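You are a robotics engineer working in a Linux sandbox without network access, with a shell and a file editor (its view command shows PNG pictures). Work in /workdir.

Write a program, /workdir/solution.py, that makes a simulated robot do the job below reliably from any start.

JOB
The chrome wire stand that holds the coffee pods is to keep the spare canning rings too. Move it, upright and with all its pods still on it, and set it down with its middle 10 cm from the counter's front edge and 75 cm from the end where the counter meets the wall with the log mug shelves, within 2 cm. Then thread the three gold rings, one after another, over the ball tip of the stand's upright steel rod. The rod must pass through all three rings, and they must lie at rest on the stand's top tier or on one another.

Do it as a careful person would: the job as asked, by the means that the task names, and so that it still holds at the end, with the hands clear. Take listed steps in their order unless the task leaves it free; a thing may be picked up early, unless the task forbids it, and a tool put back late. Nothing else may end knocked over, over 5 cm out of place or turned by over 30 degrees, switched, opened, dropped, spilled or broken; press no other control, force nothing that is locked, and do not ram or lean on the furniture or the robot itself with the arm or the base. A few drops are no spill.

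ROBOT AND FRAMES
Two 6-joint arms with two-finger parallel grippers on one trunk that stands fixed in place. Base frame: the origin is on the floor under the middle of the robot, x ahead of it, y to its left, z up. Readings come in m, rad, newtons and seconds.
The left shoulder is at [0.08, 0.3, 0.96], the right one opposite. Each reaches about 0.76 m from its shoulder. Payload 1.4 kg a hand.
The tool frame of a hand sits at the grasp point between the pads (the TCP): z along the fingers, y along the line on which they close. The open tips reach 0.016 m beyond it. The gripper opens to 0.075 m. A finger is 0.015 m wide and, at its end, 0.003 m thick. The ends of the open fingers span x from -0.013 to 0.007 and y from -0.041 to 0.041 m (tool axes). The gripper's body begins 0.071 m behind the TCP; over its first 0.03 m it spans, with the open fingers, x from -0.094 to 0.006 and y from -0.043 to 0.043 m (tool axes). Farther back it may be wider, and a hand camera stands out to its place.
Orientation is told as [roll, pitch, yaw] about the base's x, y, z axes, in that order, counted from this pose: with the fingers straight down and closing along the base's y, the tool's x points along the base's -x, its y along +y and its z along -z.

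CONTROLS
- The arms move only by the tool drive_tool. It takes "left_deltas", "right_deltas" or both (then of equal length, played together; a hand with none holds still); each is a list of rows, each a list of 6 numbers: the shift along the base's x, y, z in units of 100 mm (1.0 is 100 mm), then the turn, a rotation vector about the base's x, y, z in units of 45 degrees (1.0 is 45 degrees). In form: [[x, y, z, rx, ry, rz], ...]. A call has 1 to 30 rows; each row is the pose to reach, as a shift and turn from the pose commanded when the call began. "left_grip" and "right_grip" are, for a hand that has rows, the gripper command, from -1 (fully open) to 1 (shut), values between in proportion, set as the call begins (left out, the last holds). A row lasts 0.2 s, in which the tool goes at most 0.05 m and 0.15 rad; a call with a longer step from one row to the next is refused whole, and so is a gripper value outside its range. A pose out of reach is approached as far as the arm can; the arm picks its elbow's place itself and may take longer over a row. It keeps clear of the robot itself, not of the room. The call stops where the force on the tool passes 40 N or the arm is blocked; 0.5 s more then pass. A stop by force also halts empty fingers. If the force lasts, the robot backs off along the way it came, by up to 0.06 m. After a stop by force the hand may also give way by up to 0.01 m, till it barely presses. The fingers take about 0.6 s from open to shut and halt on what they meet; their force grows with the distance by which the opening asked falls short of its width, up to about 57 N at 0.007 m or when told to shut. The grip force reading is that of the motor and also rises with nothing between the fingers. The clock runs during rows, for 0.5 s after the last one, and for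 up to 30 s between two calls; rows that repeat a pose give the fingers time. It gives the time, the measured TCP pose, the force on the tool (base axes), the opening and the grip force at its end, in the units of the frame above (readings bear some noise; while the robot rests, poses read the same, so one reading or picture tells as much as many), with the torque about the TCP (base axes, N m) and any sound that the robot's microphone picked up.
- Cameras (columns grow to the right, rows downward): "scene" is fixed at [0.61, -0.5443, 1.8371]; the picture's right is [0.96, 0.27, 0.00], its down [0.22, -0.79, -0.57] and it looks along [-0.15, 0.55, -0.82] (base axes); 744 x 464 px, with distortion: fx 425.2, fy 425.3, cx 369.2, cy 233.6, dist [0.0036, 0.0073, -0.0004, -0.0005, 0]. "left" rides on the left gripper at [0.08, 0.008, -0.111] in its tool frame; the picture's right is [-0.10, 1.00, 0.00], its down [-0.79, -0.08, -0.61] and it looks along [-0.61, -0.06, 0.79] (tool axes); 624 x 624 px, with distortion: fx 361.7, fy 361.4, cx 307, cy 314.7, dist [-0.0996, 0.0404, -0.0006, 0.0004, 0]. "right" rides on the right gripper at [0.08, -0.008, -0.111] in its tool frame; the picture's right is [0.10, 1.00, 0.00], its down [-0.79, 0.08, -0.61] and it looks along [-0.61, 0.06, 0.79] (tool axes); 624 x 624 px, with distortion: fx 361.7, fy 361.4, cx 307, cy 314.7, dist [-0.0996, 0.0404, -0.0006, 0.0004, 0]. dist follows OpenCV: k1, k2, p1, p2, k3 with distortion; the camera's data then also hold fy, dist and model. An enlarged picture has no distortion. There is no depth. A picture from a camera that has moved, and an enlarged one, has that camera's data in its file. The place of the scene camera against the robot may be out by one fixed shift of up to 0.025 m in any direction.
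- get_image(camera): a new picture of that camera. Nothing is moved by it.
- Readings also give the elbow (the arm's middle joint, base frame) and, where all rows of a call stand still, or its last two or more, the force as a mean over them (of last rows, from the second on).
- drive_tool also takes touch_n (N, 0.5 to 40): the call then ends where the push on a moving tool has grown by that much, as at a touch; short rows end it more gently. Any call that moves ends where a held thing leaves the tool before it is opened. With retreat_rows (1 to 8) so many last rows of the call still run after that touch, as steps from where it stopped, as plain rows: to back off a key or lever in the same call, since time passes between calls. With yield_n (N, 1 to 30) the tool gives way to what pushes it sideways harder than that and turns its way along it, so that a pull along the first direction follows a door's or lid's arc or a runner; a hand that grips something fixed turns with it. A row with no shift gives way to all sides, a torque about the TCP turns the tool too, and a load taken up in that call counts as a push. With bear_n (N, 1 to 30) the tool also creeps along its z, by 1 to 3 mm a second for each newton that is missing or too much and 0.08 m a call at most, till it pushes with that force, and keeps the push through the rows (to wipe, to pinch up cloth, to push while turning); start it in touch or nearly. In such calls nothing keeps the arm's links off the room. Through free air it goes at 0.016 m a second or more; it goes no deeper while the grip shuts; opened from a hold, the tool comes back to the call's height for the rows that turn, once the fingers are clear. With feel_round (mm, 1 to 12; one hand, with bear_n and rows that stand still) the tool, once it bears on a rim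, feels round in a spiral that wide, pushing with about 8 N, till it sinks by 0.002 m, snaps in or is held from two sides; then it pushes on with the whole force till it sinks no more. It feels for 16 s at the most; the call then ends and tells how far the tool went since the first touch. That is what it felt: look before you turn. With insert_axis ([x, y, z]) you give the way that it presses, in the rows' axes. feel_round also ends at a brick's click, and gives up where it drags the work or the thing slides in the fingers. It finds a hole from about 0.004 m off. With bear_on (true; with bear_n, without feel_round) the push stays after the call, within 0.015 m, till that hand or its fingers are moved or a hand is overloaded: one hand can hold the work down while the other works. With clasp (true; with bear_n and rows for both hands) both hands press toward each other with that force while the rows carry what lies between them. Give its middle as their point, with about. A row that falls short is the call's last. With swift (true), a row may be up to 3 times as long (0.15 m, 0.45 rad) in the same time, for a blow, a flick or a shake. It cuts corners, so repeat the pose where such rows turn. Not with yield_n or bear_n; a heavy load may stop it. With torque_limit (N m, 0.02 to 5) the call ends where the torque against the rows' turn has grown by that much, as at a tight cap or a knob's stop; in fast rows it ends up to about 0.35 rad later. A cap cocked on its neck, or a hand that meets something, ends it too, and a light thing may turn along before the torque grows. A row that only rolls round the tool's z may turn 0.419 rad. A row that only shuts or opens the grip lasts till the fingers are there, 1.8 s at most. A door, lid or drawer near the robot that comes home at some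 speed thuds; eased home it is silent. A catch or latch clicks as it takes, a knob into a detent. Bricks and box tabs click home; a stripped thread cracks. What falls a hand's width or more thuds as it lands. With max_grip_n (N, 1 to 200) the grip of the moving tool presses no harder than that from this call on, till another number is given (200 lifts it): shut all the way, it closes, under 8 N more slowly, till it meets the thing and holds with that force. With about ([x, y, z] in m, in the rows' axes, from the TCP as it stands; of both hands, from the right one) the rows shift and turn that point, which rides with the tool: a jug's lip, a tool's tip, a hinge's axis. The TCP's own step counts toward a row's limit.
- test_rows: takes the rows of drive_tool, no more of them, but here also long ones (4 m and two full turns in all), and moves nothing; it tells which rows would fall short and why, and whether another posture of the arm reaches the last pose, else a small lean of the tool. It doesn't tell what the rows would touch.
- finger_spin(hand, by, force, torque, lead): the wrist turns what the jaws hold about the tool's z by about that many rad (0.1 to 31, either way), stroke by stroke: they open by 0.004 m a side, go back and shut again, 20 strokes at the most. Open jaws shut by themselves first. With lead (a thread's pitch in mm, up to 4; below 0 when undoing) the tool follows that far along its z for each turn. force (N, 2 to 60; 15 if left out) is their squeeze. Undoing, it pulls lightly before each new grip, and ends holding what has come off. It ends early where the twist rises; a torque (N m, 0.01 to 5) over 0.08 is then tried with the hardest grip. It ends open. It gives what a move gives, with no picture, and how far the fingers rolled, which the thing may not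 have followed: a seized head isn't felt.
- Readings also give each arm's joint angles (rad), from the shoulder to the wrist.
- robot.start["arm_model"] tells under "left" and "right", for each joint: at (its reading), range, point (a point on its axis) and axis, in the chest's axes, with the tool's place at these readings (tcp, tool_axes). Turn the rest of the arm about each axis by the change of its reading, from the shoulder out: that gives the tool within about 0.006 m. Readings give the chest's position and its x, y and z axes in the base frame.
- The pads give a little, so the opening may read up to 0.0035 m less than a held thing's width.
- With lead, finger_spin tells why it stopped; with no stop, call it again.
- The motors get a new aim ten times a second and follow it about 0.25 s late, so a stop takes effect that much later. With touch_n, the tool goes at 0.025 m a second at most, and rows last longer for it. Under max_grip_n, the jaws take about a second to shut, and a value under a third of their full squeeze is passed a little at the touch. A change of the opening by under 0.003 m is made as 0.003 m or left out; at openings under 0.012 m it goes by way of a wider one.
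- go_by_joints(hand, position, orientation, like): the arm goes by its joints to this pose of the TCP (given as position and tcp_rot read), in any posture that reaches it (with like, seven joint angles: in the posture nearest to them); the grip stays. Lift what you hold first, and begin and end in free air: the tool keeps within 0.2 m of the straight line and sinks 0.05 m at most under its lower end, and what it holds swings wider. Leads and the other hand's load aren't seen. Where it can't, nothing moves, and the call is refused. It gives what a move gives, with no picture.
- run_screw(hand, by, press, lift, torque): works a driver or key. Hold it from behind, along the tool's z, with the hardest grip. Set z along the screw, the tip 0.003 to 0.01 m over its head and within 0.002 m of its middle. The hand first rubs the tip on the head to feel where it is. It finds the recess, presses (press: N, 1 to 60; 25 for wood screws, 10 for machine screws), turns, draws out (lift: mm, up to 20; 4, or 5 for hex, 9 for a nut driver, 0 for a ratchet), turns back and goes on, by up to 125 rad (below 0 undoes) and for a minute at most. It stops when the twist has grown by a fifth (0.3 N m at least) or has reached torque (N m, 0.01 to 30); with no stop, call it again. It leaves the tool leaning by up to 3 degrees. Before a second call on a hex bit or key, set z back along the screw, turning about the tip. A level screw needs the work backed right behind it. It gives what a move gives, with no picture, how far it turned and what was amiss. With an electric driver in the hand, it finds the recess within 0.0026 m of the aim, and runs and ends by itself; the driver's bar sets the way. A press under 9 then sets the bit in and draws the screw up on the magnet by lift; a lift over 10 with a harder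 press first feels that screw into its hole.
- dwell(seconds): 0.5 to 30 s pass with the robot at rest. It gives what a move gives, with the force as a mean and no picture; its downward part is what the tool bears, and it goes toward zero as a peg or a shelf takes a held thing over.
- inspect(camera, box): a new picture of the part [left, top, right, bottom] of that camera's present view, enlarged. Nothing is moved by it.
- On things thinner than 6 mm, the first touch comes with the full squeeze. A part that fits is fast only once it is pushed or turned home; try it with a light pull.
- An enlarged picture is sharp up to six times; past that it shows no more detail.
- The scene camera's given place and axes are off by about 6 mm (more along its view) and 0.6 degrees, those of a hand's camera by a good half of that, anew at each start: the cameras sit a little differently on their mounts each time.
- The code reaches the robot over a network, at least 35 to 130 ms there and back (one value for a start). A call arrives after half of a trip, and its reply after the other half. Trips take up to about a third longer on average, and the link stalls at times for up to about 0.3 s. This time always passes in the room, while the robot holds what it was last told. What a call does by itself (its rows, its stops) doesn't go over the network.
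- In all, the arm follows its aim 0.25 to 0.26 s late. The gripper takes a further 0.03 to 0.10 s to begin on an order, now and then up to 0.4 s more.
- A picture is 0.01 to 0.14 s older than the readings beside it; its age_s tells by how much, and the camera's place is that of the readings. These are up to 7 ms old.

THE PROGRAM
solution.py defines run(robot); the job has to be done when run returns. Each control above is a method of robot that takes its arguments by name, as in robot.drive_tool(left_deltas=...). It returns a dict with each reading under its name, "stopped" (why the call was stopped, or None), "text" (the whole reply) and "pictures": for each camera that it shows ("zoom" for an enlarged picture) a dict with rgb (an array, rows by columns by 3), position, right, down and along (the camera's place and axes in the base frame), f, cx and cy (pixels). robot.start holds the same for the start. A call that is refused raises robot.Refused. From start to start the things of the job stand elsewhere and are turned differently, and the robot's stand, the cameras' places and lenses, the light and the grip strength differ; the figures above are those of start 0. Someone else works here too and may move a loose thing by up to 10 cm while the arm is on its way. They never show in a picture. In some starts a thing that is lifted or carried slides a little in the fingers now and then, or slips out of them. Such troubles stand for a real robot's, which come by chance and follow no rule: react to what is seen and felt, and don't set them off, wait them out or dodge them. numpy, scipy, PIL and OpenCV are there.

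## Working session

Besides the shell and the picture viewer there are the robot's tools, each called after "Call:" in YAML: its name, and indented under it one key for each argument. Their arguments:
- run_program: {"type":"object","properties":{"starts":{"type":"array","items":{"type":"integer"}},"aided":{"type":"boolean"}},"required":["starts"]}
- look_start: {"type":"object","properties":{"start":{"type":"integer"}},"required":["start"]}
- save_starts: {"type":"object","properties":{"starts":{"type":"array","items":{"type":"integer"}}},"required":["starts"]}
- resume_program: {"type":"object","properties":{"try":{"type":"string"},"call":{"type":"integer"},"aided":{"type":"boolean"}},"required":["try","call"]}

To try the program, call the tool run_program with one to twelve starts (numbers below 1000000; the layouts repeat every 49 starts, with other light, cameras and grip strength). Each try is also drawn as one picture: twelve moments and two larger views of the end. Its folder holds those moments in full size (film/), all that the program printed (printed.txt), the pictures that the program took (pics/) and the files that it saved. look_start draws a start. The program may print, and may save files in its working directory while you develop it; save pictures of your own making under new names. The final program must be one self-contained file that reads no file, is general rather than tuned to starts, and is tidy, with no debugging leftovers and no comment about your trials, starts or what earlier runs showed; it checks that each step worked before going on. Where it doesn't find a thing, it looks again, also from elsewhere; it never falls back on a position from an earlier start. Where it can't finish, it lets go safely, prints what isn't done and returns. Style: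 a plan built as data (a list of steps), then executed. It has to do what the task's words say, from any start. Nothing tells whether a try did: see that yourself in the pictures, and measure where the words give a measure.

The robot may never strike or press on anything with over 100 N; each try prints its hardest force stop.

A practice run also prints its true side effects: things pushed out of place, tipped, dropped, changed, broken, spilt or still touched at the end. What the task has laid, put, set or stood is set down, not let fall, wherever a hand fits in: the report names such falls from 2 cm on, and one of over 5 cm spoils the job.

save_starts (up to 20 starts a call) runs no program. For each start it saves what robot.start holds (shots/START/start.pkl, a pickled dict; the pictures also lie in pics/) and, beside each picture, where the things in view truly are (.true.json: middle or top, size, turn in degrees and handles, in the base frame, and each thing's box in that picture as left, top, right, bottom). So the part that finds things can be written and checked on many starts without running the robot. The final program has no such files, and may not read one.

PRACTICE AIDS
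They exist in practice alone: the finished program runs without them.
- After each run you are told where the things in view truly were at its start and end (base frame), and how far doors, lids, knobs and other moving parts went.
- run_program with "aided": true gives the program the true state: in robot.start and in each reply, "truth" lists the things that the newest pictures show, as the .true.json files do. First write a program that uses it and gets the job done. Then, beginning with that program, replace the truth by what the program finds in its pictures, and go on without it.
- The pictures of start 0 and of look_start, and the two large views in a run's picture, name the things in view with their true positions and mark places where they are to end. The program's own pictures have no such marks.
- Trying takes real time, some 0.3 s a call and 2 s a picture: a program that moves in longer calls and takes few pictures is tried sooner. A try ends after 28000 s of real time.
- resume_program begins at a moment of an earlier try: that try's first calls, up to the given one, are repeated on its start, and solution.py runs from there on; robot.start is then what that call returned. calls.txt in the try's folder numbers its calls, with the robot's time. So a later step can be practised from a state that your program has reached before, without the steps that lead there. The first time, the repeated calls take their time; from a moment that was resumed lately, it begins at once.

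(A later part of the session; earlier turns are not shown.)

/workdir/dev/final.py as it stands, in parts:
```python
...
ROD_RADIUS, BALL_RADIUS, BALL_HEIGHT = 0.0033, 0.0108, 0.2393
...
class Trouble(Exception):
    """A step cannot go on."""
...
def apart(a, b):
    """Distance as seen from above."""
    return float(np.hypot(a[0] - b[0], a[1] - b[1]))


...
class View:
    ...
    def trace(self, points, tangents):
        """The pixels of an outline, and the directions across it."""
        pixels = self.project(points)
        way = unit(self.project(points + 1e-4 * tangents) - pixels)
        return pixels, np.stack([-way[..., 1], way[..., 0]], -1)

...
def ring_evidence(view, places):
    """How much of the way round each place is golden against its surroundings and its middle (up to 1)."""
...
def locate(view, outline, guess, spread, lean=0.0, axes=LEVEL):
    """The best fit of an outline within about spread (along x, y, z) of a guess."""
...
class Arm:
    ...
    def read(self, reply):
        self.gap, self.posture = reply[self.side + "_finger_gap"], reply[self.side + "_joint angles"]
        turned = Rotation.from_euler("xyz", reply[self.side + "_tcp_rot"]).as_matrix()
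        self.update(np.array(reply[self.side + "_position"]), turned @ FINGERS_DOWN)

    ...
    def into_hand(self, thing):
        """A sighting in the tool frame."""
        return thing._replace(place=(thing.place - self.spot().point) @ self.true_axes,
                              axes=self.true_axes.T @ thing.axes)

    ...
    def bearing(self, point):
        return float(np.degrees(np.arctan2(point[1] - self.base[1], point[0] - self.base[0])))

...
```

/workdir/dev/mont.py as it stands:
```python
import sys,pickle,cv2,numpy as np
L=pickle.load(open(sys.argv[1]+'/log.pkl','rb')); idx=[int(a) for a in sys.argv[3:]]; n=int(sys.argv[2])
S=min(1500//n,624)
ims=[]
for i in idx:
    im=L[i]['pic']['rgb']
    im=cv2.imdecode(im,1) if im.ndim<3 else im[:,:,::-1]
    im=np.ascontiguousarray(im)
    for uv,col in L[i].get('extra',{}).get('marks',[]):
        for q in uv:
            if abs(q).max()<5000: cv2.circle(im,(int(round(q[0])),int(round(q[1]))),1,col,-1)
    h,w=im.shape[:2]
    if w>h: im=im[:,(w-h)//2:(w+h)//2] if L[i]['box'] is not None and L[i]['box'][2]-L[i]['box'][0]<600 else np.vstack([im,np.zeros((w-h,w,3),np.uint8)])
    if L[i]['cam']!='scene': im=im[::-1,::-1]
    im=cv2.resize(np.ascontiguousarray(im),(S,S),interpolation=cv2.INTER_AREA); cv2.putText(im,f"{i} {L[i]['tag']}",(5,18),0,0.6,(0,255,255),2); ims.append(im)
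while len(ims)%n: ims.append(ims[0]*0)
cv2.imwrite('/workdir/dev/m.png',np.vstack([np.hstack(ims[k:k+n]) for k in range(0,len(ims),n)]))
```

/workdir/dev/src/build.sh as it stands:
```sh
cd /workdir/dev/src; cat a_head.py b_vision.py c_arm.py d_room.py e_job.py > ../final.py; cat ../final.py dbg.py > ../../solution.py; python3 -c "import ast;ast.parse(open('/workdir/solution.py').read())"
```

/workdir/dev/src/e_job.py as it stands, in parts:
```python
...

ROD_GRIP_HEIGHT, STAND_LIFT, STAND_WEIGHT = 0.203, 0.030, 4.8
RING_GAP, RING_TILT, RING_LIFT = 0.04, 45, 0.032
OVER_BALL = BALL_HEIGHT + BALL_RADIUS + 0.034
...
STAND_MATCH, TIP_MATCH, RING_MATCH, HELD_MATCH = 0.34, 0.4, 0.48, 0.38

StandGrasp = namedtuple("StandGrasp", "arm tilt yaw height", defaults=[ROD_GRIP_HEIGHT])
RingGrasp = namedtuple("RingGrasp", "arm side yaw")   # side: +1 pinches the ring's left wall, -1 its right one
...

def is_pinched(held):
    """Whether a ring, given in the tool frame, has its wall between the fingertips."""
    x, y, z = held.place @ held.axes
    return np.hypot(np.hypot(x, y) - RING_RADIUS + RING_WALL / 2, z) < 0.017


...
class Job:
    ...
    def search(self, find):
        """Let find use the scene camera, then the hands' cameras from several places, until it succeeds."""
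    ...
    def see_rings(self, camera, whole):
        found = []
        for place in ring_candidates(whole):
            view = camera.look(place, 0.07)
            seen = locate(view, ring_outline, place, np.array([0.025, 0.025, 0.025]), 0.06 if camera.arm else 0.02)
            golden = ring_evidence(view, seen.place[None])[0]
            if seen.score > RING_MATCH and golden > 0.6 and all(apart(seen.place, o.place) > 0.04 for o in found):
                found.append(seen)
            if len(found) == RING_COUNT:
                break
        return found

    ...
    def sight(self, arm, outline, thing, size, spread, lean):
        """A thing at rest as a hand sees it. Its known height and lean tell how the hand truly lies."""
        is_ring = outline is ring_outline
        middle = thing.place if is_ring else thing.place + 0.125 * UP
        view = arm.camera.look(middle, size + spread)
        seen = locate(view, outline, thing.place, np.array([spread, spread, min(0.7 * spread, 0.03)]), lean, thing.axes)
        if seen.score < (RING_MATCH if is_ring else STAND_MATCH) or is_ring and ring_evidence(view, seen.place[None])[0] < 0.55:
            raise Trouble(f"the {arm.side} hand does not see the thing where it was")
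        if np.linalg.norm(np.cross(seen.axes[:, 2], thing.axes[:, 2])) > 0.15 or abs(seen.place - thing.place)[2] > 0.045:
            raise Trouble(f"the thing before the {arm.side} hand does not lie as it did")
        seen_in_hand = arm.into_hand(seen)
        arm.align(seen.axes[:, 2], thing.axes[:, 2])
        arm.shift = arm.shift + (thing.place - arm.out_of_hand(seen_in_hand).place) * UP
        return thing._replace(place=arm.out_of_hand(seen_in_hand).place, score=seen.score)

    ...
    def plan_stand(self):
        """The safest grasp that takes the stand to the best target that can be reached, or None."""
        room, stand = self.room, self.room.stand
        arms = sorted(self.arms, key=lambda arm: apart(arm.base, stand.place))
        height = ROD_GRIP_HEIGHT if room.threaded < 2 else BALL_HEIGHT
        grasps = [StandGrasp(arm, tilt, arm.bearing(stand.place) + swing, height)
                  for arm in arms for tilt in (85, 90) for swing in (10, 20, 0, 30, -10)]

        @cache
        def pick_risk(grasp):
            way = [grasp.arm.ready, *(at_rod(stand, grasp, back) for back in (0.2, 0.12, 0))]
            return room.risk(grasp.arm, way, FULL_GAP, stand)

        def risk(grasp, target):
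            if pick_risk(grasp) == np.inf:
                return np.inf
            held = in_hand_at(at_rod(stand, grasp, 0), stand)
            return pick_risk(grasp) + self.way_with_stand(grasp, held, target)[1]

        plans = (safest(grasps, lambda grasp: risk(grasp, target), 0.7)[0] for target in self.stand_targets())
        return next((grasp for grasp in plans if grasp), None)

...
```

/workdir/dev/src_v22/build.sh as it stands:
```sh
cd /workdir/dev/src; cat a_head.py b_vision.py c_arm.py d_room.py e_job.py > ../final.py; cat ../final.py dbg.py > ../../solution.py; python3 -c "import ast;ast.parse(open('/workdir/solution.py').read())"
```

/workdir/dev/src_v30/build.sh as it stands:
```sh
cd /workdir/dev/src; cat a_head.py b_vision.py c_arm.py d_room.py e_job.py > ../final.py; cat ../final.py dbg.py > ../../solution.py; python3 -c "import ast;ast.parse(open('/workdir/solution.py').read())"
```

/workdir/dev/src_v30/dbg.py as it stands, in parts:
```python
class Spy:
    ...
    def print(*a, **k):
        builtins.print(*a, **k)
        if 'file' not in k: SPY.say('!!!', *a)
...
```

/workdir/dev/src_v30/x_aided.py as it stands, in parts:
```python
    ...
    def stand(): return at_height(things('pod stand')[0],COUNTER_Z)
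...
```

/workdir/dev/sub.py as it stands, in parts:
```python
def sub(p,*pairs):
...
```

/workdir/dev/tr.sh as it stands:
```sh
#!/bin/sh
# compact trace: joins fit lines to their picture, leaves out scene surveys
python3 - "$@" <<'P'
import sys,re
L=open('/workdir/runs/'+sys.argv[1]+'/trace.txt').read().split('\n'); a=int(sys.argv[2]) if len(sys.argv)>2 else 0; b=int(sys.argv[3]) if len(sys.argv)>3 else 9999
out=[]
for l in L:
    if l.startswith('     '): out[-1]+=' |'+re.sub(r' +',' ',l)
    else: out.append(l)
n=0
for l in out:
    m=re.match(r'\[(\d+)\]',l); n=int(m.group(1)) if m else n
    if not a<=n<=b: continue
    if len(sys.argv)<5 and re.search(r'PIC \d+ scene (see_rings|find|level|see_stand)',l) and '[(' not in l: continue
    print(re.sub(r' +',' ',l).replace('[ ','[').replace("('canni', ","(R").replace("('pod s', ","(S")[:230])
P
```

```bash
cd /workdir; dev/tr.sh 031_start9 0 50 all; echo; grep -n '!!!' runs/031_start16/trace.txt runs/031_start20/trace.txt; dev/tr.sh 031_start16 15 60
```

```text
[1] t=2.4 draw_back l n=9 [259 300 931] t16 y0 g74.9 F[3 0 1] m144/16 
[3] t=5.8 draw_back r n=9 [261 -300 930] t15 y0 g74.9 F[3 -2 1] m145/15 
[5] PIC 1 scene see_stand<level_scene_camera [(S[0.651, 0.379, 1.035], 0), (R[0.544, 0.115, 0.917], 0), (R[0.623, -0.021, 0.917], 0), (R[0.551, -0.362, 0.917], 0)] | stand 0.56 [643 381 884] d[-7 -69 -26] lean[0.2 0.7] err[-7 4 -2
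[6] PIC 2 scene see_stand<level_scene_camera | stand 0.65 [646 387 881] d[3 6 -4] lean[0.4 0.7] err[-4 9 -29]
[7] PIC 3 scene level_scene_camera 
[8] PIC 4 scene see_rings<level_scene_camera | ring_ 0.88 [551 -356 892] d[16 9 -25] lean[0.1 -0. ] err[0 6 -25]
[9] PIC 5 scene see_rings<level_scene_camera | ring_ 0.87 [622 -12 887] d[22 28 -30] lean[0.4 -0.1] err[-1 9 -30]
[10] PIC 6 scene see_rings<level_scene_camera | ring_ 0.87 [543 126 885] d[18 31 -32] lean[0. -0.1] err[-1 11 -32]
[11] PIC 7 scene see_corner<search 
[12] PIC 8 scene see_corner<search | WALL [501. 562. 910.] [0.009 -1. 0. ] 0.51
[13] PIC 9 scene see_stand<find | stand 0.66 [649 391 911] d[3 4 30] lean[0.1 0.3] err[-1 12 1] | PODS 4
[14] t=13.6 line_up l n=11 [450 302 1114] t45 y24 g74.9 F[-4 2 -4] m2/0 
[15] PIC 10 left sight<line_up | stand 0.55 [648 388 913] d[-2 -4 3] lean[1.4 -3.7] err[0 1 2]
[16] PIC 11 scene see_stand<line_up | stand 0.65 [649 390 911] d[-1 -2 1] lean[0.2 0.4] err[-2 12 1]
[17] t=18.3 withdraw l n=15 [261 300 931] t15 y-2 g74.9 F[1 0 2] m3/0 
[19] PIC 12 scene see_stand<find | stand 0.64 [649 390 911] d[-1 -2 1] lean[0.2 0.4] err[-2 12 1] | PODS 4
[20] PIC 13 scene find<search | canis 0.80 [761 37 922] d[61 -13 12] lean[0. 0.] err
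[21] PIC 14 scene see_rings<find | ring_ 0.88 [554 -353 919] d[4 2 2] lean[-0.1 -0.3] err[3 9 2]
[22] PIC 15 scene see_rings<find | ring_ 0.89 [624 -10 918] d[4 5 1] lean[0.1 0.1] err[1 11 1]
[23] PIC 16 scene see_rings<find | ring_ 0.89 [546 129 915] d[6 9 -3] lean[-0.3 -0.1] err[2 14 -2]
[24] t=24.7 take_stand l n=3 [261 300 931] t15 y-2 g74.9 F[0 0 0] m0/0 
[25] t=27.8 take_stand l n=12 [463 314 1115] t45 y17 g74.9 F[-6 0 -6] m4/0 
[26] PIC 17 left sight<take_stand | stand 0.57 [648 392 909] d[-2 0 -1] lean[0.2 0.2] err[-2 14 -1]
[27] t=30.9 take_stand l n=10 [537 340 1114] t90 y20 g74.9 F[0 -1 2] m6/1 
[28] PIC 18 left sight<take_stand | stand 0.63 [690 407 911] d[41 14 1] lean[-9.2 -2.3] err[19 23 0]
!!! set the stand down at its new place: the thing before the left hand does not lie as it did
[29] PIC 19 scene stand_has_moved<let_go 
[30] t=37.1 withdraw l n=24 [260 298 931] t15 y-2 g74.9 F[2 1 3] m4/0 
[32] PIC 20 scene see_stand<find | stand 0.65 [649 390 911] d[0 -3 1] lean[0.2 0.4] err[-2 12 1] | PODS 4
[33] PIC 21 scene find<search | canis 0.80 [761 37 922] d[61 -13 12] lean[0. 0.] err
[34] PIC 22 scene see_rings<find | ring_ 0.88 [554 -353 919] d[4 2 1] lean[-0.2 -0.3] err[3 9 2]
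[35] PIC 23 scene see_rings<find | ring_ 0.89 [624 -10 918] d[4 5 1] lean[0.1 0.1] err[1 11 1]
[36] PIC 24 scene see_rings<find | ring_ 0.89 [546 129 915] d[6 9 -3] lean[-0.3 -0.1] err[2 14 -2]
[37] t=43.5 take_stand l n=3 [260 298 931] t15 y-2 g74.9 F[1 -1 0] m1/0 
[38] t=46.6 take_stand l n=12 [463 315 1115] t45 y17 g74.9 F[-5 1 -3] m3/1 
[39] PIC 25 left sight<take_stand | stand 0.58 [645 406 910] d[-5 14 0] lean[1.1 -3.7] err[-4 19 0]
[40] t=49.8 take_stand l n=10 [535 342 1112] t90 y20 g74.9 F[0 -1 2] m5/1 
[41] PIC 26 left sight<take_stand | stand 0.61 [691 405 912] d[43 12 2] lean[-9.6 -2.1] err[19 22 0]
!!! set the stand down at its new place: the thing before the left hand does not lie as it did
[42] PIC 27 scene stand_has_moved<let_go 
[43] t=56.2 withdraw l n=24 [261 300 930] t15 y-2 g74.9 F[1 0 3] m3/0 
[45] PIC 28 scene see_stand<find | stand 0.65 [649 390 911] d[0 -3 1] lean[0.2 0.4] err[-2 12 1] | PODS 4
[46] PIC 29 scene find<search | canis 0.80 [761 37 922] d[61 -13 12] lean[0. 0.] err
[47] PIC 30 scene see_rings<find | ring_ 0.88 [554 -353 919] d[4 2 1] lean[-0.2 -0.3] err[3 9 2]
[48] PIC 31 scene see_rings<find | ring_ 0.89 [624 -11 919] d[4 4 1] lean[0.1 0.1] err[1 10 2]
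[49] PIC 32 scene see_rings<find | ring_ 0.89 [546 129 915] d[6 9 -3] lean[-0.3 -0.1] err[2 14 -2]
[50] t=62.5 take_stand l n=3 [261 300 930] t15 y-2 g74.9 F[1 0 1] m0/0 

runs/031_start16/trace.txt:52:!!! set the stand down at its new place: the fingers did not close on the rod
runs/031_start16/trace.txt:223:!!! thread ring 2: the ring has been moved
runs/031_start16/trace.txt:378:!!! Done: the stand is at its new place with the three rings on its rod.
runs/031_start20/trace.txt:299:!!! thread ring 3: the ring has been moved
runs/031_start20/trace.txt:371:!!! Done: the stand is at its new place with the three rings on its rod.
[15] PIC 10 left sight<line_up | stand 0.61 [660 465 921] d[6 14 11] lean[-2.3 -0. ] err[10 5 11]
[17] t=18.3 withdraw l n=17 [260 300 932] t17 y0 g75.1 F[1 0 2] m3/0 
[24] t=22.8 take_stand l n=3 [260 300 932] t17 y0 g75.1 F[1 0 0] m0/0 
[25] t=26.1 take_stand l n=13 [491 348 1118] t47 y36 g75.1 F[-3 1 -2] m4/1 
[26] PIC 17 left sight<take_stand | stand 0.64 [653 451 910] d[-1 0 0] lean[0.1 0.2] err[9 -8 0]
[27] t=29.1 take_stand l n=9 [554 396 1115] t87 y35 g75.1 F[-1 -1 2] m6/1 
[28] PIC 18 left sight<take_stand | stand 0.62 [647 456 920] d[-7 4 10] lean[-0.2 0.3] err[2 -3 10]
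[29] t=30.9 take_stand l n=3 [596 436 1128] t87 y35 g75.1 F[-6 -2 -2] m5/1 
[30] PIC 19 left sight<take_stand | stand 0.67 [648 458 911] d[1 1 1] lean[0. -0.5] err[3 -3 1]
[31] t=33.2 take_stand l n=6 [646 471 1129] t87 y35 g75.1 F[-5 -2 -2] m5/1 
[32] PIC 20 left sight<take_stand | stand 0.59 [647 455 911] d[-1 -1 1] lean[0. -0.] err[2 -5 1]
[33] t=35.4 take_stand l n=3 [647 471 1129] t87 y34 g18.7 F[-5 -2 0] m5/1 
[34] t=37.4 take_stand l n=3 [647 470 1130] t87 y35 g75.1 F[-1 0 0] m6/1 
!!! set the stand down at its new place: the fingers did not close on the rod
[35] PIC 21 scene stand_has_moved<let_go | stand 0.39 [656 455 904] d[9 0 -6] lean[0.2 0.3] err[12 -4 -6]
[36] t=43.4 withdraw l n=24 [261 300 946] t17 y0 g75.1 F[0 0 2] m4/1 
[43] t=47.6 take_stand l n=3 [261 300 946] t17 y0 g75.1 F[0 0 0] m0/0 
[44] t=50.8 take_stand l n=12 [473 379 1116] t45 y26 g75.1 F[-4 0 -3] m4/1 
[45] PIC 27 left sight<take_stand | stand 0.60 [661 455 919] d[7 4 9] lean[-2.2 -0.4] err[11 -5 9]
[46] t=53.9 take_stand l n=10 [544 416 1115] t92 y25 g75.1 F[0 -1 2] m5/0 
[47] PIC 28 left sight<take_stand | stand 0.51 [650 459 925] d[-3 5 15] lean[1.8 -0.5] err[9 -2 15]
[48] t=55.9 take_stand l n=4 [599 445 1133] t91 y25 g75.1 F[-6 -1 -2] m4/1 
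[49] PIC 29 left sight<take_stand | stand 0.65 [654 452 906] d[-2 -5 -4] lean[-1.8 0.4] err[5 -7 -4]
[50] t=58.0 take_stand l n=5 [646 468 1133] t93 y25 g75.1 F[-5 -1 -1] m5/0 
[51] t=59.0 take_stand l n=2 [645 468 1129] t92 y25 g75.1 F[-1 -2 0] m10/1 
[52] PIC 30 left sight<take_stand | stand 0.54 [648 453 911] d[1 -1 1] lean[-0.3 0. ] err[2 -7 1]
[53] t=61.6 take_stand l n=3 [646 466 1126] t91 y25 g6.7 F[-1 0 1] m8/1 
[54] j carry_stand [646 465 1127] t91 g6.7 m9
[55] j carry_stand [646 465 1129] t91 g6.7 m25
[56] j carry_stand [646 464 1130] t90 g6.7 m42
[57] j carry_stand [646 464 1132] t90 g6.7 m59
[58] j carry_stand [646 465 1139] t90 g6.7 m72
[59] j carry_stand [647 466 1154] t91 g6.7 m76
[60] PIC 31 scene see_held_stand<carry_stand [(S[0.648, 0.46, 1.06], 2)] | stand 0.51 [653 448 936] d[8 -1 1] lean[1.6 1.3] err[8 -9 1]
```

```bash
cd /workdir; python3 dev/mont.py runs/031_start16 3 19 20 21 29 30 31; ls runs/031_start16 runs/031_start16/film; sed -n 28,40p runs/031_start16/calls.txt | cut -c1-250
```

```text
runs/031_start16:
calls.txt
film
film.png
log.pkl
pics
printed.txt
solution.py
trace.txt

runs/031_start16/film:
00_0s.png
01_18s.png
02_51s.png
03_67s.png
04_83s.png
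05_101s.png
06_132s.png
07_159s.png
08_191s.png
09_226s.png
10_287s.png
11_334s.png
28 29.2 s inspect
29 30.9 s drive_tool
30 31.0 s inspect
31 33.2 s drive_tool
32 33.3 s inspect
33 35.4 s drive_tool
34 37.4 s drive_tool
35 37.6 s inspect
36 43.4 s drive_tool
37 44.3 s go_by_joints
38 44.4 s inspect
39 44.9 s inspect
40 45.3 s inspect
```

View /workdir/dev/m.png

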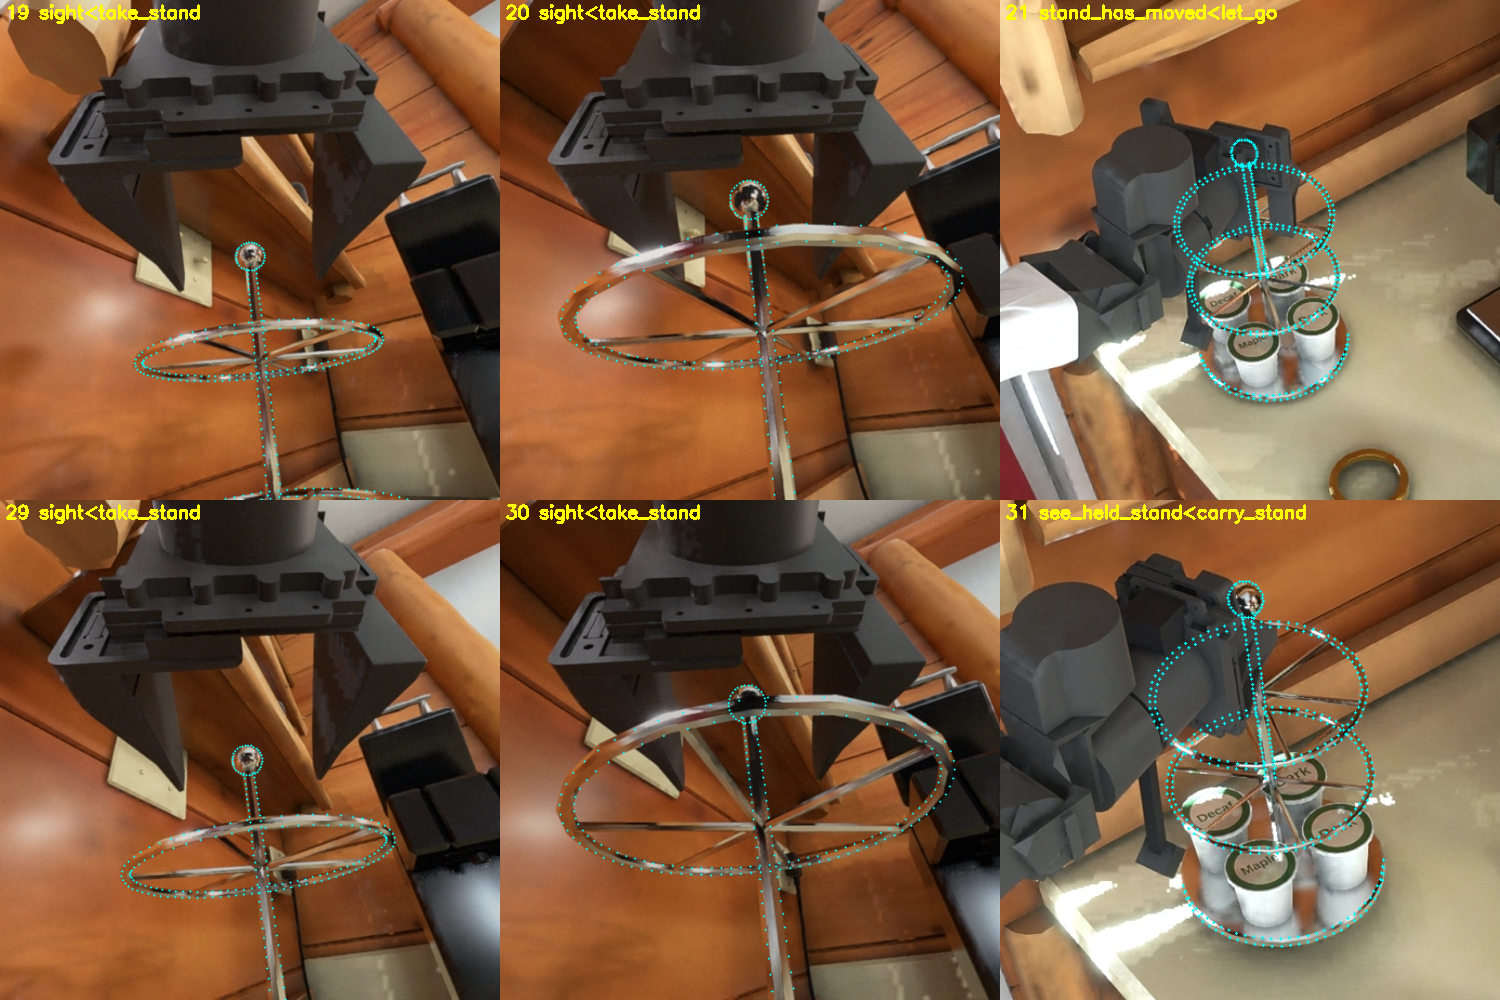

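```bash
cd /workdir/dev; python3 - <<'E'
from sub import sub
sub('e_job.py',
("ROD_GRIP_HEIGHT, STAND_LIFT, STAND_WEIGHT = 0.203, 0.030, 4.8\n",
 "GRIP_HEIGHTS = (0.197, 0.204, BALL_HEIGHT, BALL_HEIGHT)   # on the stand, by the number of rings on its rod\nSTAND_LIFT, STAND_WEIGHT = 0.030, 4.8\n"),
('"arm tilt yaw height", defaults=[ROD_GRIP_HEIGHT])','"arm tilt yaw height", defaults=[GRIP_HEIGHTS[0]])'),
("        height = ROD_GRIP_HEIGHT if room.threaded < 2 else BALL_HEIGHT\n",""),
("arm.bearing(stand.place) + swing, height)","arm.bearing(stand.place) + swing, GRIP_HEIGHTS[room.threaded])"),
(("        seen = locate(view, outline, thing.place, np.array([spread, spread, min(0.7","        seen_in_hand = arm.into_hand(seen)"),
"""        spreads = np.array([spread, spread, min(0.7 * spread, 0.03)])
        for widen in (1, 1.6):
            seen = locate(view, outline, thing.place, widen * spreads, widen * lean, thing.axes)
            if is_clear_ring(view, seen) if is_ring else seen.score > STAND_MATCH:
                break
        else:
            raise Trouble(f"the {arm.side} hand does not see the thing where it was")
        if np.linalg.norm(np.cross(seen.axes[:, 2], thing.axes[:, 2])) > 0.25 or abs(seen.place - thing.place)[2] > 0.05:
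            raise Trouble(f"the thing before the {arm.side} hand does not lie as it did")
"""),
("""            golden = ring_evidence(view, seen.place[None])[0]
            if seen.score > RING_MATCH and golden > 0.6 and all(apart(seen.place, o.place) > 0.04 for o in found):
""","""            if is_clear_ring(view, seen) and all(apart(seen.place, other.place) > 0.04 for other in found):
"""),
("def is_pinched(held):","""def is_clear_ring(view, seen):
    return seen.score > RING_MATCH and ring_evidence(view, seen.place[None])[0] > 0.57


def is_pinched(held):"""),
)
E
sh build.sh; cd ..; for r in 031_start*; do :; done; python3 - <<'E'
import re,glob
# raw skews at the first two sights of the stand, and at ring hovers
for f in sorted(glob.glob('/workdir/runs/03[01]_*/trace.txt')):
    L=open(f).read().split('\n'); out=[]
    for a,b in zip(L,L[1:]):
        m=re.search(r'PIC \d+ (left|right) sight<(\w+)',a)
        if m and b.startswith('     '):
            mm=re.search(r'(\S+) ([\d.]+) \[.*?\] d\[(.*?)\] lean\[(.*?)\]',b)
            l=[float(x) for x in mm.group(4).split()]; d=[float(x) for x in mm.group(3).split()]
            if (l[0]**2+l[1]**2)**.5>3 or max(map(abs,d))>20: out.append(f"{m.group(1)[0]}:{m.group(2)[:9]} {mm.group(2)} d{[int(x) for x in d]} l{l}")
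    print(f.split('/')[3], ' | '.join(out[:8]))
E
```

```text
030_start21 l:line_up 0.54 d[7, -15, -2] l[-0.9, 4.3]
030_start31 r:orient 0.73 d[17, 5, 27] l[-4.4, -0.6]
030_start33 r:take_stan 0.67 d[3, 8, 24] l[-2.6, -3.2]
030_start35 r:take_stan 0.66 d[1, 14, 33] l[-3.5, -4.6] | r:orient 0.63 d[5, 21, 25] l[-3.9, -5.1]
031_start10 r:orient 0.70 d[0, 13, 14] l[-3.0, -0.1]
031_start12 
031_start15 l:line_up 0.62 d[-11, -21, -23] l[3.9, -0.5] | r:orient 0.70 d[-6, -13, -4] l[2.1, 3.8]
031_start16 r:take_ring 0.74 d[49, -29, 2] l[-0.1, -0.2]
031_start20 r:take_ring 0.85 d[55, -4, 4] l[-0.2, -0.5] | r:take_ring 0.86 d[3, 8, 5] l[-3.0, -0.5]
031_start27 
031_start29 r:orient 0.69 d[-22, 14, -1] l[1.6, -0.2]
031_start9 l:line_up 0.55 d[-2, -4, 3] l[1.4, -3.7] | l:take_stan 0.63 d[41, 14, 1] l[-9.2, -2.3] | l:take_stan 0.58 d[-5, 14, 0] l[1.1, -3.7] | l:take_stan 0.61 d[43, 12, 2] l[-9.6, -2.1] | l:take_stan 0.57 d[-5, 13, -1] l[1.2, -3.7] | l:take_stan 0.61 d[43, 13, 2] l[-10.0, -2.1] | l:take_stan 0.58 d[-5, 14, 0] l[1.1, -3.8] | l:take_stan 0.62 d[46, 13, 3] l[-10.2, -2.3]
```

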